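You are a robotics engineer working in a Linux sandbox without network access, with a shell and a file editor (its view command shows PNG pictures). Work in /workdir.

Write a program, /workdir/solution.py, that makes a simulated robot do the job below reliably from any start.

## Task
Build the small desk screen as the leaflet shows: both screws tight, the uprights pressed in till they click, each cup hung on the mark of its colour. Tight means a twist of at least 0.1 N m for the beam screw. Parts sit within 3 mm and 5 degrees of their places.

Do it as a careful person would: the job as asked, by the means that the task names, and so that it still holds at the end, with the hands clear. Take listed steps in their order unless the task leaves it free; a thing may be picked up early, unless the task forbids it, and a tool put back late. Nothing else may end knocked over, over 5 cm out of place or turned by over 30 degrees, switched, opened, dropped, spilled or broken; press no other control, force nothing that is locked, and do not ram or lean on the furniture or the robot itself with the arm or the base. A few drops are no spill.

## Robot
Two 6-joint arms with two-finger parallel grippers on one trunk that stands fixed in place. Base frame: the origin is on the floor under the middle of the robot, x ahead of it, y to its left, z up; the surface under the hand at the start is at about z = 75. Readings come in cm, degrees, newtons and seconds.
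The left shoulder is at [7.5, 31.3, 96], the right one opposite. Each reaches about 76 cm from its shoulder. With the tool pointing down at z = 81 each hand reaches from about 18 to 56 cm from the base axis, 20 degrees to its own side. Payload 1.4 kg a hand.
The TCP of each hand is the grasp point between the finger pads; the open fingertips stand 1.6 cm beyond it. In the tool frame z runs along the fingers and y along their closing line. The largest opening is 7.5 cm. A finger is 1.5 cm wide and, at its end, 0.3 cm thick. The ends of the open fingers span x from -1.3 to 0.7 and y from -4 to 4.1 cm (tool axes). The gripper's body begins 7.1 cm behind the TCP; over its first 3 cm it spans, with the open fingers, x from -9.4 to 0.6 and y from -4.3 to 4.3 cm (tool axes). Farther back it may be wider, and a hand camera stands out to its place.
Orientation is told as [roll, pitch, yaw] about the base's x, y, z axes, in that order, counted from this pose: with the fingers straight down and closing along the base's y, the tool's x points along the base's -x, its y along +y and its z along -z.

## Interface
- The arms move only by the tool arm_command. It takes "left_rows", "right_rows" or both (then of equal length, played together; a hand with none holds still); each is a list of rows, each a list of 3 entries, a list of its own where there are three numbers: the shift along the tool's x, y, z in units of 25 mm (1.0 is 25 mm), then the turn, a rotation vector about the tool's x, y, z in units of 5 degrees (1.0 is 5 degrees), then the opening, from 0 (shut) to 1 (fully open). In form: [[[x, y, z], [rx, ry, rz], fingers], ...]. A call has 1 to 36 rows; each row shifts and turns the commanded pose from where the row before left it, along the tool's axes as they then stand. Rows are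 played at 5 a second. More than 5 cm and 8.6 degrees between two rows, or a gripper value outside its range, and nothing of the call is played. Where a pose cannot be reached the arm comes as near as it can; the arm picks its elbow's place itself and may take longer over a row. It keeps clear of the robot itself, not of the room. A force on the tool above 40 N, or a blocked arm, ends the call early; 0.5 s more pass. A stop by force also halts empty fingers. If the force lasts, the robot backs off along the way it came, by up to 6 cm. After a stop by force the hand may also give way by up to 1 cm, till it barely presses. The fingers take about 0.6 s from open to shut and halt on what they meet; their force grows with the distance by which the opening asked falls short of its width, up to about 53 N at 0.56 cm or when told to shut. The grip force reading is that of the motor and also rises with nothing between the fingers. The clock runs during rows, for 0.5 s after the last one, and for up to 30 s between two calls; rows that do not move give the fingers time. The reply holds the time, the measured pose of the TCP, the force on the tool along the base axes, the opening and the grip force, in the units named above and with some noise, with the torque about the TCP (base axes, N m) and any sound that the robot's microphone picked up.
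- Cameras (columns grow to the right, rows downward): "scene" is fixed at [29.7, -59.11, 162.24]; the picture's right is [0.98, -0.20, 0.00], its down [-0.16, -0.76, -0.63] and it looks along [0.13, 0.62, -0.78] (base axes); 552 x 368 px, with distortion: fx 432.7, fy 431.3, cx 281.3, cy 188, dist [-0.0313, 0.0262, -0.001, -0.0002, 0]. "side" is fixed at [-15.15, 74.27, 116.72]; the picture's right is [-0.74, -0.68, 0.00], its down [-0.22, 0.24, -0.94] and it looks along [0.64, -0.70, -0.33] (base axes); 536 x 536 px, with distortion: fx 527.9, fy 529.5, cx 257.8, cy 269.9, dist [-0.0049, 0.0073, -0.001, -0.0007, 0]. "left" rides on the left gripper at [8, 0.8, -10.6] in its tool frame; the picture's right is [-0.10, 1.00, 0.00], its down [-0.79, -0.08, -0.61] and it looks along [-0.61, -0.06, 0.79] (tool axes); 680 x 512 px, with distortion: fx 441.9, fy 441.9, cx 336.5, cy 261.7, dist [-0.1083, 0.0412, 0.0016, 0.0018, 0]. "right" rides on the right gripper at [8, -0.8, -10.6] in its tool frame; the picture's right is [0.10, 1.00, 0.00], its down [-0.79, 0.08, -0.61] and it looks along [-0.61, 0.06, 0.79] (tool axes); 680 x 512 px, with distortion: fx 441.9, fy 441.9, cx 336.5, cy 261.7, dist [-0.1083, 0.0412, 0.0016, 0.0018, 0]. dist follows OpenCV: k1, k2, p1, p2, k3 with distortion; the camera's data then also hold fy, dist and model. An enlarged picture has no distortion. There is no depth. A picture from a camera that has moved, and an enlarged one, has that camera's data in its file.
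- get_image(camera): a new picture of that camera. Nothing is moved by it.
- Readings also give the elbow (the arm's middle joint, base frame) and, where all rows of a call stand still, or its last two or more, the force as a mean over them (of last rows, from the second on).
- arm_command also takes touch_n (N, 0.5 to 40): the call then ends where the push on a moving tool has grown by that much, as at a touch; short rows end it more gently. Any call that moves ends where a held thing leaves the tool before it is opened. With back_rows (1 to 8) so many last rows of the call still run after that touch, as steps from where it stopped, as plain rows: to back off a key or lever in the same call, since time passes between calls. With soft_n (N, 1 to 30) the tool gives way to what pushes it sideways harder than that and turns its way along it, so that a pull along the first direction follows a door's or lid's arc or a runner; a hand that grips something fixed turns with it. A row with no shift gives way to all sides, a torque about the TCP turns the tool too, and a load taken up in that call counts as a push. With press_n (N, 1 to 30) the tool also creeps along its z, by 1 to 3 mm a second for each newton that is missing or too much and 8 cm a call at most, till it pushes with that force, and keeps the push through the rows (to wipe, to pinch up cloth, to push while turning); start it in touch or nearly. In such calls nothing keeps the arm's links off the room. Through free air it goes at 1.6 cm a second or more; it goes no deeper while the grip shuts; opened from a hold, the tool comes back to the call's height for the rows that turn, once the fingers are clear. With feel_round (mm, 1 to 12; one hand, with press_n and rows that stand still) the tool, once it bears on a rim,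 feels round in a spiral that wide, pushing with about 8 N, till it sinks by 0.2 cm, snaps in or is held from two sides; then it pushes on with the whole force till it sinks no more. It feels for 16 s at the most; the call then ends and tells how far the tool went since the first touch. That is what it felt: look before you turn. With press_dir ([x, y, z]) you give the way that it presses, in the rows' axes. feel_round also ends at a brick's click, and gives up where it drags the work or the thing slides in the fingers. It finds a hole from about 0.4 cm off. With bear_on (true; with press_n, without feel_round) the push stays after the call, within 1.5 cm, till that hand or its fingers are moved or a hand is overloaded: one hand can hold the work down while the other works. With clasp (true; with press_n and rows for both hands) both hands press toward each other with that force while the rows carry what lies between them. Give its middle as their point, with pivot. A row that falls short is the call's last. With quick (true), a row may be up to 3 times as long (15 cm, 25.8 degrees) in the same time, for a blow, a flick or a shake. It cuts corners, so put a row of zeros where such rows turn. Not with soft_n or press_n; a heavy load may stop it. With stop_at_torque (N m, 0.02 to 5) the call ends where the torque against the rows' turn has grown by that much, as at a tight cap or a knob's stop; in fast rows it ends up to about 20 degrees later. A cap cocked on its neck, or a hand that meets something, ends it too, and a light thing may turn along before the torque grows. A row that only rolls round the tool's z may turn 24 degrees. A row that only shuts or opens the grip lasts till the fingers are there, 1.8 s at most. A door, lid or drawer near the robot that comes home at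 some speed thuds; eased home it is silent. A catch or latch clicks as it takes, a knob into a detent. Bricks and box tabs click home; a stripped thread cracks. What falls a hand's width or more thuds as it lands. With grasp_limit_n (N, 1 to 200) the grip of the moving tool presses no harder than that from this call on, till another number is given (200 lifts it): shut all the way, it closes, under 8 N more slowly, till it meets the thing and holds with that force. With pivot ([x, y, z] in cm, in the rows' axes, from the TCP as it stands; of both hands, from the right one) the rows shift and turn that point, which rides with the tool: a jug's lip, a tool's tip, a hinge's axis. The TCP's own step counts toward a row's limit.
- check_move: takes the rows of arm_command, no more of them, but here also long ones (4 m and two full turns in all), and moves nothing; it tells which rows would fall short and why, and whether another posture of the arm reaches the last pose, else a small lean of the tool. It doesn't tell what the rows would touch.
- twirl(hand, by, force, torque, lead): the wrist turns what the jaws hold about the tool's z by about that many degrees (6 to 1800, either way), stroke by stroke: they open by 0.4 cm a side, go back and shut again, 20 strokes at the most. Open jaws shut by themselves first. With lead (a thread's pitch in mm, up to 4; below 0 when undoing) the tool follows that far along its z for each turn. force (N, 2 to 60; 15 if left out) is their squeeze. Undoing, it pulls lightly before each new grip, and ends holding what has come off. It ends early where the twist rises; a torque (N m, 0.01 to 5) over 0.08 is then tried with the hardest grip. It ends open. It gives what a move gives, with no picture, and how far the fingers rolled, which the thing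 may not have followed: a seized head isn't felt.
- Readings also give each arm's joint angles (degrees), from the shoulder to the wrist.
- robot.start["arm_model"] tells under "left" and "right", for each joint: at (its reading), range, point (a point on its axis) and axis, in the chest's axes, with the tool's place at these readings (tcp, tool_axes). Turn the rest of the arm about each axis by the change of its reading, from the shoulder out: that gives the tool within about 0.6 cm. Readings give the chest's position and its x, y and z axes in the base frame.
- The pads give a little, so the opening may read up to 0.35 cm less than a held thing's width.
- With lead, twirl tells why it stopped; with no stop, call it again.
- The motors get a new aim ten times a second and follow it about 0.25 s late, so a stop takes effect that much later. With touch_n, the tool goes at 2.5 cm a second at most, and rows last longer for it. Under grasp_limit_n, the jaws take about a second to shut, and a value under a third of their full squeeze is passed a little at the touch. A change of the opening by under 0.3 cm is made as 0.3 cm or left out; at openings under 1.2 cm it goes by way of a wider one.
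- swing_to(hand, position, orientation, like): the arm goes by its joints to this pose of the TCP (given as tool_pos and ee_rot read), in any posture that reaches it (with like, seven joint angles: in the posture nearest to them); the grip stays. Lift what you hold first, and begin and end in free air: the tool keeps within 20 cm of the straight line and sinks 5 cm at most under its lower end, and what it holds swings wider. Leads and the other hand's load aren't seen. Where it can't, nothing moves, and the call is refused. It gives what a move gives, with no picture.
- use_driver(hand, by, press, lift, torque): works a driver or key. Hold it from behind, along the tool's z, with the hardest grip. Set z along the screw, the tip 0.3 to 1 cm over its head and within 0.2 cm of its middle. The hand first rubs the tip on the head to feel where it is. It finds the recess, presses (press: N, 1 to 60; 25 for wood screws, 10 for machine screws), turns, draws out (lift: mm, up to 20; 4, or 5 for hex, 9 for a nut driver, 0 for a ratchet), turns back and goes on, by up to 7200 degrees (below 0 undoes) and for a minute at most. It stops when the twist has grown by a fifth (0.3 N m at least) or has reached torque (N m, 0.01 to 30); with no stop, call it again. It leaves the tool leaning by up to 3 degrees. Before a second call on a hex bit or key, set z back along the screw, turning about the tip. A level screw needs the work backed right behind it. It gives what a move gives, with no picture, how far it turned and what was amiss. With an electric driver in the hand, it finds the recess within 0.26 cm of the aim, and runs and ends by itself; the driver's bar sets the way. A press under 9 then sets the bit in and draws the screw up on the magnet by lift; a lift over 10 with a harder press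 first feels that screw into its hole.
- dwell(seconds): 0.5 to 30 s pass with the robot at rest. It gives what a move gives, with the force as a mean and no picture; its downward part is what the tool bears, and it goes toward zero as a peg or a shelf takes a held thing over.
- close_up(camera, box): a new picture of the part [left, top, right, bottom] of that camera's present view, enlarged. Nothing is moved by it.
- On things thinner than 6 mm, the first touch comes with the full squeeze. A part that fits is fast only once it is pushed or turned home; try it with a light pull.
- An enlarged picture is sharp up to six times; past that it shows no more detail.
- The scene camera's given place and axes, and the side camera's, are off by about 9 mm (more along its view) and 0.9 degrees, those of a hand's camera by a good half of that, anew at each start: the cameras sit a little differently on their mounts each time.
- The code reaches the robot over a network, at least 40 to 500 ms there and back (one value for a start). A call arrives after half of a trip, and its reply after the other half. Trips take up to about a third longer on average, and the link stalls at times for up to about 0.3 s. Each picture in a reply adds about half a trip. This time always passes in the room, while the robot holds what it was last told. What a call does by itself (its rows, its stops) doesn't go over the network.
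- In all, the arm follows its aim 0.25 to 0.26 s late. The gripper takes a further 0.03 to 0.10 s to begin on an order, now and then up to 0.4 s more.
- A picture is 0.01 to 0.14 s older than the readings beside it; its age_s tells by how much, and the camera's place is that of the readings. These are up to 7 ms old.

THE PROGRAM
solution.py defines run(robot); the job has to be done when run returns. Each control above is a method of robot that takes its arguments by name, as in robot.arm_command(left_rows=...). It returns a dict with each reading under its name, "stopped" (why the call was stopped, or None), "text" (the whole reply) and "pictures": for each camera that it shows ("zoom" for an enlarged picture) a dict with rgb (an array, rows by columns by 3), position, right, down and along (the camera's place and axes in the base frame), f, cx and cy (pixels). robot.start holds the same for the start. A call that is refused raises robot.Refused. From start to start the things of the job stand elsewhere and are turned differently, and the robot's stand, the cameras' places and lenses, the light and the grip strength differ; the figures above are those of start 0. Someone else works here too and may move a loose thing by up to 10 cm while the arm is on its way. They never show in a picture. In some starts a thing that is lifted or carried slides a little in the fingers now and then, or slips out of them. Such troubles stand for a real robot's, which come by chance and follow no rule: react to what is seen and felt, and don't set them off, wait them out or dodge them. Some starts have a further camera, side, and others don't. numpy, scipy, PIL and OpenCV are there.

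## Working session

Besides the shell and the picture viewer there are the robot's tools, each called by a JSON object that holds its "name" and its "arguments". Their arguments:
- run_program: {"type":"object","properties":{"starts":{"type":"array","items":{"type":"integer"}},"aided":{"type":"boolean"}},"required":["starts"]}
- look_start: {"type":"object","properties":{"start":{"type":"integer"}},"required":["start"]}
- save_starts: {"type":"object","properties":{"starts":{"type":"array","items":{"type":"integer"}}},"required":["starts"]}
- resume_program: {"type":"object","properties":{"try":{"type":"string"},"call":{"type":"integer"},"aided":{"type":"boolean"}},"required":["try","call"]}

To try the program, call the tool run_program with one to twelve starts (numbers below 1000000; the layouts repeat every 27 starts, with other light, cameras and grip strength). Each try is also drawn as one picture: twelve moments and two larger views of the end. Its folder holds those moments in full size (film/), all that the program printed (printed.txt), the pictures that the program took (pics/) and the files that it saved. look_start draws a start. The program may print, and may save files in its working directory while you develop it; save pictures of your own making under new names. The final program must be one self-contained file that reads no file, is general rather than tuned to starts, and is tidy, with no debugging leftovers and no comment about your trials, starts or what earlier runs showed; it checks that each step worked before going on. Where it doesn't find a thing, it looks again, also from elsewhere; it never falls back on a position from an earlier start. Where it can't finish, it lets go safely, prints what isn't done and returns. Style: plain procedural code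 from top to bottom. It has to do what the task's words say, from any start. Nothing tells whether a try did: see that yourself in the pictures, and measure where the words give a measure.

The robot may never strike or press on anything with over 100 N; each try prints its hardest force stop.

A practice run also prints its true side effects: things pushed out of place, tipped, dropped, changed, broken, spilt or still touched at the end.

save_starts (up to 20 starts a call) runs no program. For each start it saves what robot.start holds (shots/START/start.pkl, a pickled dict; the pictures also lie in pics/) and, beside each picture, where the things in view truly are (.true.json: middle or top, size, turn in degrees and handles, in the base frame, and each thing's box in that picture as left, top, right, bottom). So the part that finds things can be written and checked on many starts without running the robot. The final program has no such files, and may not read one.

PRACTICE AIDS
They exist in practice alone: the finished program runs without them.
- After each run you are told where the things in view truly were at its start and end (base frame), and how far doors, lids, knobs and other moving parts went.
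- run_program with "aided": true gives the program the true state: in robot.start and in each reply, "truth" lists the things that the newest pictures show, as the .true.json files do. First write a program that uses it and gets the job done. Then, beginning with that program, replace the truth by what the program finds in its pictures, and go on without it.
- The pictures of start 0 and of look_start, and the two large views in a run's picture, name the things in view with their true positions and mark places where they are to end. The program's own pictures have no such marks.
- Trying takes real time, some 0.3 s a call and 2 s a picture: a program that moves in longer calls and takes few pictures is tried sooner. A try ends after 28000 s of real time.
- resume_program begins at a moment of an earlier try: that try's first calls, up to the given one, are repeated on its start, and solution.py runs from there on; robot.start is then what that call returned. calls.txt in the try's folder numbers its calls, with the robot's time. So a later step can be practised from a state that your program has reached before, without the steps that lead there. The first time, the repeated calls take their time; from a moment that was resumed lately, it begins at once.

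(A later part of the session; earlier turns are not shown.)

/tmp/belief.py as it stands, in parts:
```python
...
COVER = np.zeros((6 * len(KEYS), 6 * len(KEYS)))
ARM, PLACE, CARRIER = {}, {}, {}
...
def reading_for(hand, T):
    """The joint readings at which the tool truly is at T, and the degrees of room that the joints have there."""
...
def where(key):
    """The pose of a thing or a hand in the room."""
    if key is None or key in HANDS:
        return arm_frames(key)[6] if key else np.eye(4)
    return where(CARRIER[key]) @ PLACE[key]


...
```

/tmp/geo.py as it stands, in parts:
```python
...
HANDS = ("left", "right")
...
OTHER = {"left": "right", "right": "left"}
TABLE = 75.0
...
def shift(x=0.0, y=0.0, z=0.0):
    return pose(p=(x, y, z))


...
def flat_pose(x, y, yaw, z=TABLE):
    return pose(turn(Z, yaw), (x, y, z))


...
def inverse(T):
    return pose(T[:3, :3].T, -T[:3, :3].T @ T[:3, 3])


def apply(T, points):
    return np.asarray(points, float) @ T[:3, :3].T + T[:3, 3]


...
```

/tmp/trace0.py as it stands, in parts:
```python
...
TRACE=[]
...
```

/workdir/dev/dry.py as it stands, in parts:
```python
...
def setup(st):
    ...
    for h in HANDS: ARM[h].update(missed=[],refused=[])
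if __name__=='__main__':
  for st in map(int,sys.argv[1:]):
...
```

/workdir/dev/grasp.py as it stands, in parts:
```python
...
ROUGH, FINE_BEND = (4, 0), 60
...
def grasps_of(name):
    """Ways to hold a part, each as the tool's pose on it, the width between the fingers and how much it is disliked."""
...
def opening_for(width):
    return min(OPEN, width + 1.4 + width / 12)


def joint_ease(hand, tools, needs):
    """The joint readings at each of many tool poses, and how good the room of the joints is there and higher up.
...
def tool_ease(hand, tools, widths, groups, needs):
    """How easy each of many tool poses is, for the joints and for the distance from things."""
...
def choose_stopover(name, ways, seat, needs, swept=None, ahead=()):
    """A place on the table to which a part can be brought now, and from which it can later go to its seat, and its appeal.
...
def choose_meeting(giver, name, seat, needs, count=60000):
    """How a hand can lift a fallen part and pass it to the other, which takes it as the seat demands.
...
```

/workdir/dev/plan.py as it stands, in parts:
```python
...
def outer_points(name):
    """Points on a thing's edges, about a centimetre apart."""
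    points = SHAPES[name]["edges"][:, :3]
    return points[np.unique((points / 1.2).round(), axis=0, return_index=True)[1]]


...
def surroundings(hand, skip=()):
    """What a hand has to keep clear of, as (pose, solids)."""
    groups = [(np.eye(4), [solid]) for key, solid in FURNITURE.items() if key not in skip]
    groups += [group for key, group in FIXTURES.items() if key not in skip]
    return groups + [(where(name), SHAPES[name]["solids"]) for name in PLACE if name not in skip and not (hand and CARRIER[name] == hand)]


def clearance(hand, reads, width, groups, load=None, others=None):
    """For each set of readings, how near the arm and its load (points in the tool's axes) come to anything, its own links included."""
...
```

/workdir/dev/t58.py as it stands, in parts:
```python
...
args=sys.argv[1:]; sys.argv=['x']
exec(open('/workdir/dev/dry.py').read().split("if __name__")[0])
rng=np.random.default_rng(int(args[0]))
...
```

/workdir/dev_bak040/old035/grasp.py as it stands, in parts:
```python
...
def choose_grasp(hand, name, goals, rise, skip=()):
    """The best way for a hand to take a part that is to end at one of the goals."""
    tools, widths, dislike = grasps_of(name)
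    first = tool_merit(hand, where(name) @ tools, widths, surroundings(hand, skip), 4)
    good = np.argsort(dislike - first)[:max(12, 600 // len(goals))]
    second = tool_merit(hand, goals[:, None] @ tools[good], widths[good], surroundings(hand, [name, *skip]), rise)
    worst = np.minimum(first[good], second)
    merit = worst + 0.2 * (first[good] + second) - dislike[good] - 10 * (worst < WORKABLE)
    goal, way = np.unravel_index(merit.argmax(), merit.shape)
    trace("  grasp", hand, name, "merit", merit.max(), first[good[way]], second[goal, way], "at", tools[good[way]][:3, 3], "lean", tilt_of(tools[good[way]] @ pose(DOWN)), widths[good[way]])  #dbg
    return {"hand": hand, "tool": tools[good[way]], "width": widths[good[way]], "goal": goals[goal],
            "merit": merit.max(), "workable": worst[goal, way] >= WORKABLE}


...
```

{"name": "run_program", "arguments": {"starts": [0,1,2,3,4,5,6,7,8,9], "aided": true}}

```text
start 0: the program ran to its end; ended at 188 s after 76 calls; force stops 0; side effects: none; picture: runs/041_start0/film.png
truly, at the start (base frame, cm): screen foot middle [61.5, 7.0, 77.4], turned -90.0 degrees; round spacer middle [72.6, 31.4, 76.5], turned -164.0 degrees; round spacer middle [63.0, 36.4, 76.5], turned -167.0 degrees; short beam middle [42.4, -13.1, 76.2], turned -84.0 degrees; felt slat middle [34.7, 29.9, 77.8], turned -92.0 degrees; felt slat middle [38.5, 29.8, 77.8], turned -92.0 degrees; felt slat middle [30.9, 30.0, 77.8], turned -92.0 degrees; top rail middle [33.5, -12.7, 75.7], turned -92.0 degrees; pen cup middle [53.1, -14.9, 79.4], turned -84.0 degrees; clip cup middle [52.9, -22.1, 77.7], turned -92.0 degrees; note cup middle [52.6, -33.1, 78.4], turned -83.0 degrees; beam screw middle [49.5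, 32.5, 77.2], turned 172.0 degrees; grooved upright middle [53.8, 41.5, 84.5], turned -98.0 degrees; beam screw middle [49.0, 28.5, 77.2], turned 172.0 degrees; grooved upright middle [53.0, 35.5, 84.5], turned -98.0 degrees; slat rest middle [34.7, 29.9, 76.0], turned -92.0 degrees
truly, at the end (base frame, cm): screen foot middle [61.5, 7.0, 77.4], turned -90.0 degrees; round spacer middle [72.6, 31.4, 76.5], turned -164.0 degrees; round spacer middle [63.0, 36.4, 76.5], turned -167.0 degrees; short beam middle [42.4, -13.1, 76.2], turned -84.0 degrees; felt slat middle [22.0, 24.1, 75.6], turned -89.0 degrees; felt slat middle [38.6, 29.8, 77.8], turned -91.0 degrees; felt slat middle [30.9, 30.0, 77.8], turned -91.0 degrees; top rail middle [33.5, -12.7, 75.7], turned -92.0 degrees; pen cup middle [53.1, -14.9, 79.4], turned -84.0 degrees; clip cup middle [52.9, -22.1, 77.7], turned -92.0 degrees; note cup middle [52.6, -33.1, 78.4], turned -83.0 degrees; beam screw middle [49.5, 32.5, 77.2], turned 172.0 degrees; grooved upright middle [53.8, 41.5, 84.5], turned -98.0 degrees; beam screw middle [49.0, 28.5, 77.2], turned 172.0 degrees; grooved upright middle [53.0, 35.5, 84.5], turned -98.0 degrees; slat rest middle [34.8, 29.9, 76.0], turned -91.0 degrees

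start 1: the program ran to its end; ended at 109 s after 48 calls; force stops 0; side effects: screen rail is still touched; picture: runs/041_start1/film.png
truly, at the start (base frame, cm): screen foot middle [61.5, 7.0, 77.4], turned -90.0 degrees; round spacer middle [72.4, 26.9, 76.5], turned -145.0 degrees; round spacer middle [61.0, 28.6, 76.5], turned -175.0 degrees; short beam middle [40.6, -14.1, 76.2], turned -87.0 degrees; felt slat middle [33.6, 26.3, 77.8], turned -98.0 degrees; felt slat middle [37.4, 25.8, 77.8], turned -98.0 degrees; felt slat middle [29.8, 26.8, 77.8], turned -98.0 degrees; top rail middle [30.8, -11.2, 75.7], turned -103.0 degrees; pen cup middle [49.2, -10.2, 79.4], turned -74.0 degrees; clip cup middle [49.7, -20.4, 77.7], turned -70.0 degrees; note cup middle [53.5, -29.9, 78.4], turned -74.0 degrees; beam screw middle [48.8, 26.0, 77.2], turned 179.0 degrees; grooved upright middle [51.9, 35.5, 84.5], turned -91.0 degrees; beam screw middle [48.8, 22.0, 77.2], turned 179.0 degrees; grooved upright middle [51.8, 29.5, 84.5], turned -91.0 degrees; slat rest middle [33.6, 26.3, 76.0], turned -98.0 degrees
truly, at the end (base frame, cm): screen foot middle [61.5, 7.0, 77.4], turned -90.0 degrees; round spacer middle [72.4, 26.9, 76.5], turned -145.0 degrees; round spacer middle [61.0, 28.6, 76.5], turned -175.0 degrees; short beam middle [40.6, -14.1, 76.2], turned -87.0 degrees; felt slat middle [33.6, 26.3, 77.8], turned -98.0 degrees; felt slat middle [37.4, 25.8, 77.8], turned -98.0 degrees; felt slat middle [29.8, 26.8, 77.8], turned -98.0 degrees; top rail middle [32.1, -10.0, 76.4], turned -87.0 degrees; pen cup middle [49.2, -10.2, 79.4], turned -74.0 degrees; clip cup middle [49.7, -20.4, 77.7], turned -70.0 degrees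; note cup middle [53.5, -29.9, 78.4], turned -74.0 degrees; beam screw middle [48.8, 26.0, 77.2], turned 179.0 degrees; grooved upright middle [51.9, 35.5, 84.5], turned -91.0 degrees; beam screw middle [48.8, 22.0, 77.2], turned 179.0 degrees; grooved upright middle [51.8, 29.5, 84.5], turned -91.0 degrees; slat rest middle [33.6, 26.3, 76.0], turned -98.0 degrees

start 2: the program ran to its end; ended at 227 s after 85 calls; force stops 0; side effects: none; picture: runs/041_start2/film.png
truly, at the start (base frame, cm): screen foot middle [61.5, 7.0, 77.4], turned -90.0 degrees; round spacer middle [72.6, 29.4, 76.5], turned -151.0 degrees; round spacer middle [59.9, 32.9, 76.5], turned 162.0 degrees; short beam middle [40.9, -20.2, 76.2], turned -86.0 degrees; felt slat middle [34.2, 32.0, 77.8], turned -83.0 degrees; felt slat middle [38.0, 32.5, 77.8], turned -83.0 degrees; felt slat middle [30.4, 31.6, 77.8], turned -83.0 degrees; top rail middle [32.9, -6.9, 75.7], turned -94.0 degrees; pen cup middle [50.9, -9.2, 79.4], turned -81.0 degrees; clip cup middle [51.2, -18.2, 77.7], turned -94.0 degrees; note cup middle [51.1, -32.6, 78.4], turned -89.0 degrees; beam screw middle [49.5, 30.5, 77.2], turned 180.0 degrees; grooved upright middle [52.5, 40.0, 84.5], turned -90.0 degrees; beam screw middle [49.5, 26.5, 77.2], turned 180.0 degrees; grooved upright middle [52.5, 34.0, 84.5], turned -90.0 degrees; slat rest middle [34.2, 32.0, 76.0], turned -83.0 degrees
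truly, at the end (base frame, cm): screen foot middle [61.5, 7.0, 77.4], turned -90.0 degrees; round spacer middle [72.6, 29.4, 76.5], turned -151.0 degrees; round spacer middle [59.9, 32.9, 76.5], turned 162.0 degrees; short beam middle [45.9, -16.5, 76.2], turned -89.0 degrees; felt slat middle [34.2, 32.0, 77.8], turned -83.0 degrees; felt slat middle [38.0, 32.5, 77.8], turned -83.0 degrees; felt slat middle [30.4, 31.6, 77.8], turned -83.0 degrees; top rail middle [33.1, -7.3, 75.7], turned -94.0 degrees; pen cup middle [52.4, -10.7, 78.3], turned -79.0 degrees; clip cup middle [51.8, -18.1, 77.7], turned -85.0 degrees; note cup middle [51.7, -32.5, 78.4], turned -88.0 degrees; beam screw middle [49.5, 30.5, 77.2], turned 180.0 degrees; grooved upright middle [52.5, 40.0, 84.5], turned -90.0 degrees; beam screw middle [49.5, 26.5, 77.2], turned 180.0 degrees; grooved upright middle [52.5, 34.0, 84.5], turned -90.0 degrees; slat rest middle [34.2, 32.0, 76.0], turned -83.0 degrees

start 3: the program ran to its end; ended at 110 s after 50 calls; force stops 0; side effects: none; picture: runs/041_start3/film.png
truly, at the start (base frame, cm): screen foot middle [61.5, 7.0, 77.4], turned -90.0 degrees; round spacer middle [63.5, 29.6, 76.5], turned 176.0 degrees; round spacer middle [70.5, 43.6, 76.5], turned -171.0 degrees; short beam middle [42.0, -13.4, 76.2], turned -84.0 degrees; felt slat middle [31.5, 28.3, 77.8], turned -91.0 degrees; felt slat middle [35.3, 28.2, 77.8], turned -91.0 degrees; felt slat middle [27.7, 28.4, 77.8], turned -91.0 degrees; top rail middle [29.0, -10.8, 75.7], turned -72.0 degrees; pen cup middle [54.5, -15.1, 79.4], turned -96.0 degrees; clip cup middle [52.4, -22.7, 77.7], turned -96.0 degrees; note cup middle [53.6, -36.1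, 78.4], turned -95.0 degrees; grooved upright middle [50.9, 39.7, 84.5], turned -87.0 degrees; grooved upright middle [51.2, 33.7, 84.5], turned -87.0 degrees; slat rest middle [31.5, 28.3, 76.0], turned -91.0 degrees; fittings block middle [49.7, 33.4, 76.1], turned -87.0 degrees; cross screwdriver middle [63.9, -29.4, 76.5], turned -81.0 degrees
truly, at the end (base frame, cm): screen foot middle [61.5, 7.0, 77.4], turned -90.0 degrees; round spacer middle [63.5, 29.6, 76.5], turned 176.0 degrees; round spacer middle [70.5, 43.6, 76.5], turned -171.0 degrees; short beam middle [42.0, -13.4, 76.2], turned -84.0 degrees; felt slat middle [31.5, 28.3, 77.8], turned -91.0 degrees; felt slat middle [35.3, 28.2, 77.8], turned -91.0 degrees; felt slat middle [27.7, 28.4, 77.8], turned -91.0 degrees; top rail middle [29.0, -10.8, 75.7], turned -72.0 degrees; pen cup middle [54.5, -15.1, 79.4], turned -96.0 degrees; clip cup middle [52.4, -22.7, 77.7], turned -96.0 degrees; note cup middle [53.6, -36.1, 78.4], turned -95.0 degrees; grooved upright middle [50.9, 39.7, 84.5], turned -87.0 degrees; grooved upright middle [51.2, 33.7, 84.5], turned -87.0 degrees; slat rest middle [31.5, 28.3, 76.0], turned -91.0 degrees; fittings block middle [49.7, 33.4, 76.1], turned -87.0 degrees; cross screwdriver middle [63.9, -29.4, 76.5], turned -81.0 degrees

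start 4: the program ran to its end; ended at 612 s after 213 calls; force stops 0; side effects: screen bar is still touched; picture: runs/041_start4/film.png
truly, at the start (base frame, cm): screen foot middle [61.5, 7.0, 77.4], turned -90.0 degrees; round spacer middle [71.1, 33.2, 76.5], turned -178.0 degrees; round spacer middle [60.2, 36.7, 76.5], turned 161.0 degrees; short beam middle [41.7, -14.0, 76.2], turned -93.0 degrees; felt slat middle [34.3, 28.8, 77.8], turned -85.0 degrees; felt slat middle [38.1, 29.1, 77.8], turned -85.0 degrees; felt slat middle [30.5, 28.5, 77.8], turned -85.0 degrees; top rail middle [27.7, -11.8, 75.7], turned -90.0 degrees; pen cup middle [50.4, -11.6, 79.4], turned -80.0 degrees; clip cup middle [50.3, -20.8, 77.7], turned -109.0 degrees; note cup middle [50.4, -35.5, 78.4], turned -93.0 degrees; beam screw middle [48.5, 30.3, 77.2], turned 176.0 degrees; grooved upright middle [52.1, 39.5, 84.5], turned -94.0 degrees; beam screw middle [48.2, 26.3, 77.2], turned 176.0 degrees; grooved upright middle [51.7, 33.6, 84.5], turned -94.0 degrees; slat rest middle [34.3, 28.8, 76.0], turned -85.0 degrees
truly, at the end (base frame, cm): screen foot middle [61.5, 7.0, 77.4], turned -90.0 degrees; round spacer middle [71.1, 33.2, 76.5], turned -178.0 degrees; round spacer middle [60.2, 36.7, 76.5], turned 161.0 degrees; short beam middle [51.7, -19.1, 88.5], turned 137.0 degrees; felt slat middle [34.3, 28.8, 77.8], turned -85.0 degrees; felt slat middle [38.1, 29.1, 77.8], turned -85.0 degrees; felt slat middle [30.5, 28.5, 77.8], turned -85.0 degrees; top rail middle [24.3, -9.8, 75.7], turned -103.0 degrees; pen cup middle [49.4, -8.3, 79.4], turned -69.0 degrees; clip cup middle [52.4, -21.2, 77.7], turned -94.0 degrees; note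 cup middle [54.2, -34.7, 78.4], turned -25.0 degrees; beam screw middle [48.5, 30.3, 77.2], turned 176.0 degrees; grooved upright middle [52.1, 39.5, 84.5], turned -94.0 degrees; beam screw middle [48.2, 26.3, 77.2], turned 176.0 degrees; grooved upright middle [51.7, 33.6, 84.5], turned -94.0 degrees; cross screwdriver middle [62.2, -28.1, 76.5], turned -99.0 degrees

start 5: the program ran to its end; ended at 139 s after 62 calls; force stops 0; side effects: none; picture: runs/041_start5/film.png
truly, at the start (base frame, cm): screen foot middle [61.5, 7.0, 77.4], turned -90.0 degrees; round spacer middle [71.9, 22.7, 76.5], turned 170.0 degrees; round spacer middle [68.2, 43.5, 76.5], turned 163.0 degrees; short beam middle [42.7, -10.3, 76.2], turned -89.0 degrees; felt slat middle [36.4, 29.4, 77.8], turned -86.0 degrees; felt slat middle [40.1, 29.7, 77.8], turned -86.0 degrees; felt slat middle [32.6, 29.1, 77.8], turned -86.0 degrees; top rail middle [34.7, -13.5, 75.7], turned -93.0 degrees; pen cup middle [50.5, -0.1, 79.4], turned -121.0 degrees; clip cup middle [50.9, -22.3, 77.7], turned -99.0 degrees; note cup middle [49.6, -34.7, 78.4], turned -98.0 degrees; beam screw middle [48.4, 26.4, 77.2], turned 178.0 degrees; grooved upright middle [51.8, 35.7, 84.5], turned -92.0 degrees; beam screw middle [48.2, 22.4, 77.2], turned 178.0 degrees; grooved upright middle [51.5, 29.7, 84.5], turned -92.0 degrees; slat rest middle [36.4, 29.4, 76.0], turned -86.0 degrees
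truly, at the end (base frame, cm): screen foot middle [61.5, 7.0, 77.4], turned -90.0 degrees; round spacer middle [71.9, 22.7, 76.5], turned 170.0 degrees; round spacer middle [68.2, 43.5, 76.5], turned 163.0 degrees; short beam middle [42.7, -10.3, 76.2], turned -89.0 degrees; felt slat middle [36.4, 29.4, 77.8], turned -86.0 degrees; felt slat middle [40.1, 29.7, 77.8], turned -86.0 degrees; felt slat middle [32.6, 29.1, 77.8], turned -86.0 degrees; top rail middle [34.7, -13.5, 75.7], turned -93.0 degrees; pen cup middle [50.5, -0.1, 79.4], turned -121.0 degrees; clip cup middle [50.9, -22.3, 77.7], turned -99.0 degrees; note cup middle [42.8, -34.6, 78.4], turned -105.0 degrees; beam screw middle [48.4, 26.4, 77.2], turned 178.0 degrees; grooved upright middle [51.8, 35.7, 84.5], turned -92.0 degrees; beam screw middle [48.2, 22.4, 77.2], turned 178.0 degrees; grooved upright middle [51.5, 29.7, 84.5], turned -92.0 degrees; cross screwdriver middle [59.4, -28.6, 76.5], turned -95.0 degrees

start 6: the program ran to its end; ended at 241 s after 95 calls; force stops 0; side effects: screen upright1 is still touched; picture: runs/041_start6/film.png
truly, at the start (base frame, cm): screen foot middle [61.5, 7.0, 77.4], turned -90.0 degrees; round spacer middle [68.9, 31.1, 76.5], turned 177.0 degrees; round spacer middle [67.5, 44.7, 76.5], turned 146.0 degrees; short beam middle [42.4, -12.0, 76.2], turned -87.0 degrees; felt slat middle [34.3, 27.6, 77.8], turned -109.0 degrees; felt slat middle [37.9, 26.4, 77.8], turned -109.0 degrees; felt slat middle [30.6, 28.8, 77.8], turned -109.0 degrees; top rail middle [27.6, -10.6, 75.7], turned -75.0 degrees; pen cup middle [51.2, -13.7, 79.4], turned -81.0 degrees; clip cup middle [54.7, -26.7, 77.7], turned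 -89.0 degrees; note cup middle [54.4, -36.3, 78.4], turned -102.0 degrees; beam screw middle [48.5, 34.5, 77.2], turned 177.0 degrees; grooved upright middle [52.0, 43.8, 84.5], turned -93.0 degrees; beam screw middle [48.3, 30.5, 77.2], turned 177.0 degrees; grooved upright middle [51.7, 37.9, 84.5], turned -93.0 degrees; slat rest middle [34.3, 27.6, 76.0], turned -109.0 degrees
truly, at the end (base frame, cm): screen foot middle [61.5, 7.0, 77.4], turned -90.0 degrees; round spacer middle [68.9, 31.1, 76.5], turned 177.0 degrees; round spacer middle [67.5, 44.7, 76.5], turned 146.0 degrees; short beam middle [42.4, -12.0, 76.2], turned -87.0 degrees; felt slat middle [32.8, 27.5, 77.8], turned -105.0 degrees; felt slat middle [36.5, 26.5, 77.8], turned -105.0 degrees; felt slat middle [29.2, 28.5, 77.8], turned -105.0 degrees; top rail middle [27.6, -10.6, 75.7], turned -75.0 degrees; pen cup middle [51.2, -13.7, 79.4], turned -81.0 degrees; clip cup middle [54.7, -26.7, 77.7], turned -89.0 degrees; note cup middle [54.4, -36.3, 78.4], turned -102.0 degrees; beam screw middle [48.5, 34.5, 77.2], turned 177.0 degrees; grooved upright middle [52.0, 43.8, 84.5], turned -93.0 degrees; beam screw middle [48.3, 30.5, 77.2], turned 177.0 degrees; grooved upright middle [46.7, 25.0, 89.6], turned 118.0 degrees; fittings block middle [50.2, 37.7, 76.1], turned -93.0 degrees

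start 7: the program ran to its end; ended at 150 s after 57 calls; force stops 0; side effects: none; picture: runs/041_start7/film.png
truly, at the start (base frame, cm): screen foot middle [61.5, 7.0, 77.4], turned -90.0 degrees; round spacer middle [73.5, 24.2, 76.5], turned 179.0 degrees; round spacer middle [72.2, 41.3, 76.5], turned -168.0 degrees; short beam middle [43.4, -13.0, 76.2], turned -88.0 degrees; felt slat middle [37.9, 30.7, 77.8], turned -92.0 degrees; felt slat middle [41.7, 30.5, 77.8], turned -92.0 degrees; felt slat middle [34.1, 30.8, 77.8], turned -92.0 degrees; top rail middle [28.7, -10.3, 75.7], turned -109.0 degrees; pen cup middle [51.3, -13.9, 79.4], turned -88.0 degrees; clip cup middle [51.2, -20.9, 77.7], turned -92.0 degrees; note cup middle [52.8, -32.0, 78.4], turned -116.0 degrees; beam screw middle [48.8, 31.4, 77.2], turned -175.0 degrees; grooved upright middle [51.0, 41.2, 84.5], turned -85.0 degrees; beam screw middle [49.2, 27.4, 77.2], turned -175.0 degrees; grooved upright middle [51.5, 35.2, 84.5], turned -85.0 degrees; slat rest middle [37.9, 30.7, 76.0], turned -92.0 degrees
truly, at the end (base frame, cm): screen foot middle [61.5, 7.0, 77.4], turned -90.0 degrees; round spacer middle [73.5, 24.2, 76.5], turned 179.0 degrees; round spacer middle [39.2, -31.2, 76.5], turned 29.0 degrees; short beam middle [43.4, -13.0, 76.2], turned -88.0 degrees; felt slat middle [37.9, 30.7, 77.8], turned -92.0 degrees; felt slat middle [41.7, 30.5, 77.8], turned -92.0 degrees; felt slat middle [34.1, 30.8, 77.8], turned -92.0 degrees; top rail middle [28.7, -10.3, 75.7], turned -109.0 degrees; pen cup middle [51.3, -13.9, 79.4], turned -88.0 degrees; clip cup middle [51.2, -20.9, 77.7], turned -92.0 degrees; note cup middle [52.8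, -32.0, 78.4], turned -116.0 degrees; beam screw middle [48.8, 31.4, 77.2], turned -175.0 degrees; grooved upright middle [51.0, 41.2, 84.5], turned -85.0 degrees; beam screw middle [49.2, 27.4, 77.2], turned -175.0 degrees; grooved upright middle [51.5, 35.2, 84.5], turned -85.0 degrees; cross screwdriver middle [62.4, -24.3, 76.5], turned -103.0 degrees

start 8: the program ran to its end; ended at 192 s after 68 calls; force stops 0; side effects: none; picture: runs/041_start8/film.png
truly, at the start (base frame, cm): screen foot middle [61.5, 7.0, 77.4], turned -90.0 degrees; round spacer middle [62.2, 32.3, 76.5], turned 158.0 degrees; round spacer middle [67.6, 44.8, 76.5], turned 157.0 degrees; short beam middle [42.0, -9.9, 76.2], turned -95.0 degrees; felt slat middle [35.3, 30.0, 77.8], turned -82.0 degrees; felt slat middle [39.1, 30.5, 77.8], turned -82.0 degrees; felt slat middle [31.5, 29.4, 77.8], turned -82.0 degrees; top rail middle [32.8, -17.3, 75.7], turned -84.0 degrees; pen cup middle [51.3, -13.6, 79.4], turned -94.0 degrees; clip cup middle [51.4, -22.8, 77.7], turned -89.0 degrees; note cup middle [53.6, -34.5, 78.4], turned -97.0 degrees; beam screw middle [49.0, 32.7, 77.2], turned -177.0 degrees; grooved upright middle [51.4, 42.4, 84.5], turned -87.0 degrees; beam screw middle [49.2, 28.7, 77.2], turned -177.0 degrees; grooved upright middle [51.7, 36.4, 84.5], turned -87.0 degrees; slat rest middle [35.3, 30.0, 76.0], turned -82.0 degrees
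truly, at the end (base frame, cm): screen foot middle [61.5, 7.0, 77.4], turned -90.0 degrees; round spacer middle [44.4, 20.7, 77.6], turned 156.0 degrees; round spacer middle [67.6, 44.8, 76.5], turned 157.0 degrees; short beam middle [42.0, -9.9, 76.2], turned -95.0 degrees; felt slat middle [34.4, 29.7, 77.8], turned -87.0 degrees; felt slat middle [38.2, 29.9, 77.8], turned -87.0 degrees; felt slat middle [30.6, 29.5, 77.8], turned -87.0 degrees; top rail middle [32.8, -17.3, 75.7], turned -84.0 degrees; pen cup middle [51.3, -13.6, 79.4], turned -94.0 degrees; clip cup middle [51.4, -22.8, 77.7], turned -89.0 degrees; note cup middle [53.6, -34.5, 78.4], turned -97.0 degrees; beam screw middle [49.0, 32.7, 77.2], turned -177.0 degrees; grooved upright middle [51.4, 42.4, 84.5], turned -87.0 degrees; beam screw middle [49.2, 28.7, 77.2], turned -177.0 degrees; grooved upright middle [51.7, 36.4, 84.5], turned -87.0 degrees; slat rest middle [34.4, 29.7, 76.0], turned -87.0 degrees

start 9: the program ran to its end; ended at 188 s after 73 calls; force stops 0; side effects: none; picture: runs/041_start9/film.png
truly, at the start (base frame, cm): screen foot middle [62.0, 8.5, 77.4], turned -90.0 degrees; round spacer middle [63.3, 30.6, 76.5], turned -169.0 degrees; round spacer middle [51.4, 44.0, 76.5], turned 169.0 degrees; short beam middle [41.6, -20.5, 76.2], turned -87.0 degrees; felt slat middle [31.8, 26.7, 77.8], turned -111.0 degrees; felt slat middle [35.4, 25.4, 77.8], turned -111.0 degrees; felt slat middle [28.3, 28.1, 77.8], turned -111.0 degrees; top rail middle [33.2, -20.3, 75.7], turned -86.0 degrees; pen cup middle [51.7, -8.7, 79.4], turned -99.0 degrees; clip cup middle [52.2, -17.8, 77.7], turned -103.0 degrees; note cup middle [50.7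, -35.5, 78.4], turned -93.0 degrees; grooved upright middle [52.1, 36.3, 84.5], turned -90.0 degrees; grooved upright middle [52.2, 30.3, 84.5], turned -90.0 degrees; slat rest middle [31.8, 26.7, 76.0], turned -111.0 degrees; fittings block middle [50.7, 30.0, 76.1], turned -90.0 degrees
truly, at the end (base frame, cm): screen foot middle [62.0, 8.5, 77.4], turned -90.0 degrees; round spacer middle [63.3, 30.6, 76.5], turned -169.0 degrees; round spacer middle [51.4, 44.0, 76.5], turned 169.0 degrees; short beam middle [41.6, -20.5, 76.2], turned -87.0 degrees; felt slat middle [31.9, 26.7, 77.8], turned -111.0 degrees; felt slat middle [35.4, 25.4, 77.8], turned -111.0 degrees; felt slat middle [48.8, 53.2, 75.6], turned 174.0 degrees; top rail middle [33.2, -20.3, 75.7], turned -86.0 degrees; pen cup middle [51.7, -8.7, 79.4], turned -99.0 degrees; clip cup middle [52.2, -17.8, 77.7], turned -103.0 degrees; note cup middle [50.7, -35.5, 78.4], turned -93.0 degrees; grooved upright middle [52.1, 36.3, 84.5], turned -90.0 degrees; grooved upright middle [52.2, 30.3, 84.5], turned -90.0 degrees; slat rest middle [31.9, 26.7, 76.0], turned -111.0 degrees; fittings block middle [50.7, 30.0, 76.1], turned -90.0 degrees; cross screwdriver middle [63.0, -29.7, 76.5], turned -102.0 degrees
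```

```bash
cd /workdir/runs; for s in 0 9 2 3 1; do echo "== $s"; grep -a "RESULT\|FIND AGAIN\|FOUND\|meeting\|stopover\|gripped\|in hand\|Error\|REPLY\|STOPPED\|OUT OF\|corners None\|is there" 041_start$s/trace.txt | cut -c1-150; done
```

```text
== 0
  is there brown slat 0.96
  is there brown slat 0.90
  gripped brown slat 0.81 1.20 [-0.02 -0.02 -0.09 -0.16 -0.10 0.08]
  in hand brown slat [-0.02 -0.15 -0.05 0.20 0.21 0.10] 0.81
FIND AGAIN brown slat [20.62 23.44 76.22]
FOUND brown slat True [24.05 23.83 75.67] 90.33 ((foot [-0.28 -0.54 -0.00] -0.36 0) (pen [-0.42 -0.48 0.00] 0.03 0) (clip [-0.52 -0.54 -0.00] -0.48 0)
  stopover brown slat [23.41 8.15 74.88] -89.93 appeal -35.00 -35.00 6.67 cost 0.57 1659
  meetings 18 3708 0
  meeting left brown slat [33.33 3.71 82.73] -2.21 (([0.00 1.45 2.20] 4.40) ([-6.00 0.00 3.13] 1.20))
  is there brown slat 0.89
REPLY 64 arm_command left hand out of reach, approached as far as the arm can: row 8 (row 8: the arm would meet the robot's body; short by 0.7 cm and 
STOPPED left out of reach
  is there brown slat 0.96
REPLY 66 arm_command left hand out of reach, approached as far as the arm can: row 1 (row 1: the arm would meet the robot's body; short by 0.8 cm and 
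STOPPED left out of reach
  gripped brown slat 0.00 4.40 [1.45 0.16 -7.46 2.41 0.18 0.57]
  is there brown slat 0.90
RESULT moved False
  stopover brown slat [23.38 10.06 74.88] -89.90 appeal -35.00 -35.00 6.67 cost 0.53 1684
RESULT moved False
  stopover brown slat [24.28 10.34 74.88] -88.45 appeal -35.00 -35.00 6.67 cost 0.45 1768
RESULT moved False
RESULT brown slat 91.41 ((brown slat [-0.15 -0.25 0.01] -0.98 90))
== 9
  is there teal slat 1.00
  is there teal slat 0.99
  gripped teal slat 0.79 1.20 [-0.03 0.03 -0.08 0.03 -0.34 -0.19]
  in hand teal slat [0.05 -0.04 -0.09 0.22 -0.22 0.03] 0.79
FIND AGAIN teal slat [48.07 55.45 75.61]
FOUND teal slat True [48.00 50.87 75.49] 89.33 ((foot [-0.70 -0.25 -0.00] -0.21 0) (rail [-0.80 -0.21 0.00] -0.21 0) (pen [-0.70 -0.21 -0.00] 0.33 0) 
  stopover teal slat [46.30 51.74 74.88] -164.49 appeal -35.00 -35.00 6.67 cost 0.06 1115
RESULT moved False
  stopover teal slat [48.55 52.33 74.88] 170.82 appeal -35.00 -35.00 6.33 cost 0.05 1157
RESULT moved False
  stopover teal slat [48.37 52.79 74.88] 169.16 appeal -35.00 -35.00 6.67 cost 0.07 1095
RESULT moved False
RESULT teal slat 89.33 ((teal slat [-0.58 -0.15 -0.08] 0.01 90))
== 2
  is there beam 1.00
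  is there beam 0.94
  gripped beam 3.99 4.00 [-0.11 -0.03 -0.11 0.41 -0.33 0.01]
  in hand beam [0.06 -0.04 0.02 0.26 -0.03 0.16] 3.99
FIND AGAIN beam [43.75 -16.41 81.26]
FOUND beam True [45.62 -16.07 75.07] 1.04 ((foot [-0.34 0.41 0.01] 0.22 0) (pen [-1.83 1.82 1.10] -1.12 90) (clip [-0.82 0.22 -0.00] -8.62 0) (spacer 
RESULT beam 1.04 ((beam [-0.30 0.43 0.07] 0.61 0))
== 3
  is there beam 0.00
  is there beam 0.00
  is there beam 0.95
RESULT not found
== 1
  is there rail 1.00
  is there rail 1.00
  gripped rail 2.13 2.20 [0.03 -0.01 0.06 -0.29 -0.33 0.24]
  in hand rail [0.05 -0.01 0.07 0.37 -0.26 0.15] 2.13
REPLY 43 arm_command right hand out of reach, approached as far as the arm can: row 19 (row 19: the arm would meet the robot's body; short by 0.3 cm a
STOPPED right out of reach
REPLY 45 arm_command right hand out of reach, approached as far as the arm can: row 7 (row 7: the arm would meet the robot's body; short by 0.4 cm and
STOPPED right out of reach
REPLY 47 arm_command right hand out of reach, approached as far as the arm can: row 6 (row 6: the arm would meet the robot's body; short by 0.3 cm and
STOPPED right out of reach
RESULT not found
```

```bash
cd /workdir/runs; for s in 4 5 6 7 8; do echo "== $s"; grep -a "RESULT\|FIND AGAIN\|FOUND\|meeting\|stopover\|gripped\|in hand\|Error\|REPLY\|STOPPED\|OUT OF\|corners None\|is there" 041_start$s/trace.txt | cut -c1-150; done
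```

```text
== 4
  is there beam 1.00
  is there beam 0.96
  gripped beam 3.99 4.00 [0.02 -0.02 -0.11 -0.08 -0.55 -0.04]
  in hand beam [0.06 -0.05 -0.09 0.18 -0.53 -0.02] 3.99
FIND AGAIN beam [39.90 -19.06 80.97]
FOUND beam False
RESULT not found
== 5
  is there note 0.94
  is there note 0.97
  gripped note 5.76 5.80 [0.08 0.01 -0.08 0.05 0.08 0.02]
  in hand note [-0.06 0.19 -0.07 0.27 0.09 -0.08] 5.76
FIND AGAIN note [42.79 -36.37 78.06]
FOUND note True [43.25 -34.53 74.98] 0.36 ((foot [0.45 -0.02 -0.00] -0.07 0) (rail [0.45 0.00 0.00] -0.13 0) (pen [0.46 -0.01 0.00] 0.21 0) (spacer 1 
RESULT note 0.36 ((note [0.45 0.05 -0.02] -0.41 0))
== 6
  is there upright 1 0.90
  is there upright 1 0.91
  gripped upright 1 2.04 2.05 [-0.03 -0.08 -0.06 0.11 -0.26 -0.21]
  in hand upright 1 [-0.15 0.07 -0.01 0.61 0.17 0.42] 2.01
FIND AGAIN upright 1 [48.94 22.52 77.69]
FOUND upright 1 True [47.33 26.04 76.06] 93.06 ((foot [-0.02 0.30 0.00] -0.04 0) (beam [-0.05 0.26 -0.00] 0.34 0) (rail [-0.05 0.31 0.01] -0.42 0) (pe
RESULT upright False
RESULT upright False
RESULT upright False
RESULT upright 1 93.06 ((upright 1 [3.66 -4.99 -13.90] 88.65 57))
== 7
  is there spacer 1 0.99
  is there spacer 1 0.97
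  gripped spacer 1 4.95 5.20 [-0.13 0.01 0.01 0.29 0.31 -0.03]
  in hand spacer 1 [-0.07 -0.01 -0.06 -0.03 -0.20 0.07] 4.95
FIND AGAIN spacer 1 [35.05 -27.58 79.43]
FOUND spacer 1 True [38.44 -30.96 75.04] 0.94 ((foot [-0.97 0.37 -0.00] 0.31 0) (beam [-0.88 0.26 -0.00] 0.75 0) (rail [-0.89 0.22 0.00] -0.06 0) (pen
RESULT spacer 1 0.94 ((spacer 1 [-0.76 0.22 0.04] -0.00 0))
== 8
  is there spacer 1 0.95
  is there spacer 1 0.97
  gripped spacer 1 5.07 5.20 [-0.06 -0.01 -0.03 0.38 -0.27 -0.12]
  in hand spacer 1 [-0.05 -0.00 -0.02 0.15 0.83 0.24] 5.07
FIND AGAIN spacer 1 [48.58 19.60 79.45]
FOUND spacer 1 True [44.92 21.50 77.66] 90.01 ((foot [-0.24 -0.85 -0.00] -0.55 0) (beam [-0.37 -0.61 0.00] -0.80 0) (rail [-0.47 -0.55 0.00] -0.90 0) 
  stopover spacer 1 [48.81 16.46 74.95] -18.68 appeal -35.00 -35.00 6.75 cost 0.39 2500
  meetings 293 3162 2330
RESULT moved False
  stopover spacer 1 [49.31 16.87 74.95] -31.96 appeal -35.00 -35.00 6.75 cost 0.35 2500
  meetings 248 3124 2291
RESULT moved False
  stopover spacer 1 [49.42 16.68 74.95] -23.66 appeal -35.00 -35.00 6.75 cost 0.36 2500
  meetings 258 3137 1988
RESULT moved False
RESULT spacer 1 90.01 ((spacer 1 [-0.11 -0.57 0.06] 0.00 90))
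```

```bash
cd /workdir/dev; cat > t59.py <<'E'
import sys
args=sys.argv[1:]; sys.argv=['x']
exec(open('/workdir/dev/dry.py').read().split("if __name__")[0])
def restore(path):
    st,cov,_=pickle.load(open(path,'rb')); COVER[:]=cov
    for k,v in st.items(): globals()[k].clear(); globals()[k].update(v)
setup(0); restore(f'/workdir/runs/{args[0]}/cp_fallen.pkl'); name=args[1].replace('_',' '); TRACE[:]=[sys.stdout]
place,worth=choose_stopover(name,[shift(z=TABLE)],flat_pose(36,0,0,92),ROUGH)
for hand in HANDS:
    tools,widths,dis=grasps_of(name); e=tool_ease(hand,where(name)@tools,widths,surroundings(hand),ROUGH); j=joint_ease(hand,where(name)@tools,ROUGH)[1]
    print(hand,'workable',(e>1).sum(),'joints',(j>1).sum(),np.sort(e)[-5:],ARM[hand]['width'])
out=[]
def meeting_clearance(name, meeting, grasps):
    reads = {grasp["hand"]: reading_for(grasp["hand"], meeting @ grasp["tool"])[0] for grasp in grasps}
    nearest = []
    for hand, tool, width in ((grasp["hand"], grasp["tool"], opening_for(grasp["width"])) for grasp in grasps):
        load = apply(inverse(tool), outer_points(name))
        nearest += [clearance(hand, reads[hand][None], width, surroundings(hand, [name]), load, [])[0] - 2.5,
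                    clearance(hand, reads[hand][None], width, [], None, [reads[OTHER[hand]]])[0]]
    out.append(nearest); return min(nearest)
for hand in HANDS:
    out.clear(); choose_meeting(hand,name,place,ROUGH)
    if out: print(hand,len(out),np.percentile(out,[10,50,90,100],axis=0))
E
OMP_NUM_THREADS=1 python3 t59.py 041_start8 spacer_1 | cut -c1-170;  OMP_NUM_THREADS=1 python3 t59.py 041_start9 teal_slat | cut -c1-170
```

```text
  stopover spacer 1 [48.89 16.89 75.00] -168.29 appeal -35.00 -35.00 6.75 cost 0.34 2500
left workable 20 joints 316 [8. 8. 8. 8. 8.] 0.57
right workable 0 joints 179 [-10.4  -9.7  -9.1  -9.   -8.9] 0.57
  meetings 159 3264 2501
left 250 [[-1.8 -1.4 -2.4  0.1]
 [ 1.4 -1.2  1.6  0.4]
 [ 2.6 -0.8  2.5  0.7]
 [ 2.7 -0.6  2.5  1. ]]
  stopover teal slat [48.73 52.45 75.00] 170.57 appeal -35.00 -35.00 6.67 cost 0.06 1120
left workable 25 joints 30 [8. 8. 8. 8. 8.] 0.61
right workable 0 joints 0 [-2234.8 -2233.9 -2224.  -2215.2 -2208.2] 0.5
```

```bash
cd /workdir/dev; wc -l geo.py shapes.py see.py kin.py parts.py belief.py find.py move.py plan.py look.py survey.py grasp.py handle.py haul.py mate.py screw.py build.py; cat mk.py; ls
```

```text
   106 geo.py
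    93 shapes.py
   195 see.py
   108 kin.py
   128 parts.py
   188 belief.py
   247 find.py
   154 move.py
   153 plan.py
    67 look.py
   127 survey.py
   252 grasp.py
   215 handle.py
   108 haul.py
   209 mate.py
   124 screw.py
   160 build.py
  2634 total
import sys,re
MODS='geo shapes see kin parts belief find move plan look survey grasp handle haul mate screw build'.split()
args=sys.argv[1:]
final='--final' in args
args=[a for a in args if a!='--final']
out=''
for f in ([] if final else ['trace0'])+MODS+args:
    s=open('/workdir/dev/'+f+'.py').read()
    s=re.sub(r'(?m)^from \w+ import \*\n','',s)
    if final: s=re.sub(r'(?m)^.*#dbg\n','',s)
    out+=('\n\n' if out else '')+s
if final: out=out.replace('def job(robot):','def run(robot):')
open('/workdir/solution.py','w').write(out)
belief.py
build.py
cal1.py
cal2.py
cal3.py
cal4.py
cal5.py
cal6.py
cal7.py
cal8.py
cal9.py
devlib.py
devrun.py
dry.py
e1.py
ed.py
find.py
fing.pkl
geo.py
grasp.py
handle.py
haul.py
kin.pkl
kin.py
lay.py
look.py
map.py
mate.py
mg
mk.py
mont.py
move.py
off.py
offl.py
old
old035
old036
old037
ortho.py
parts.py
plan.py
screw.py
see.py
shapes.py
steps.py
survey.py
t1.py
t10.py
t11.py
t12.py
t13.py
t14.py
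t15.py
t16.py
t17.py
t18.py
t19.py
t2.py
t20.py
t21.py
t22.py
t23.py
t24.py
t3.py
t30.py
t31.py
t4.py
t40.py
t41.py
t42.py
t5.py
t50.py
t51.py
t52.py
t53.py
t54.py
t55.py
t56.py
t57.py
t58.py
t59.py
t6.py
t7.py
t8.py
t9.py
trace0.py
tv
x1.py
x2.py
x3.py
x4.py
```

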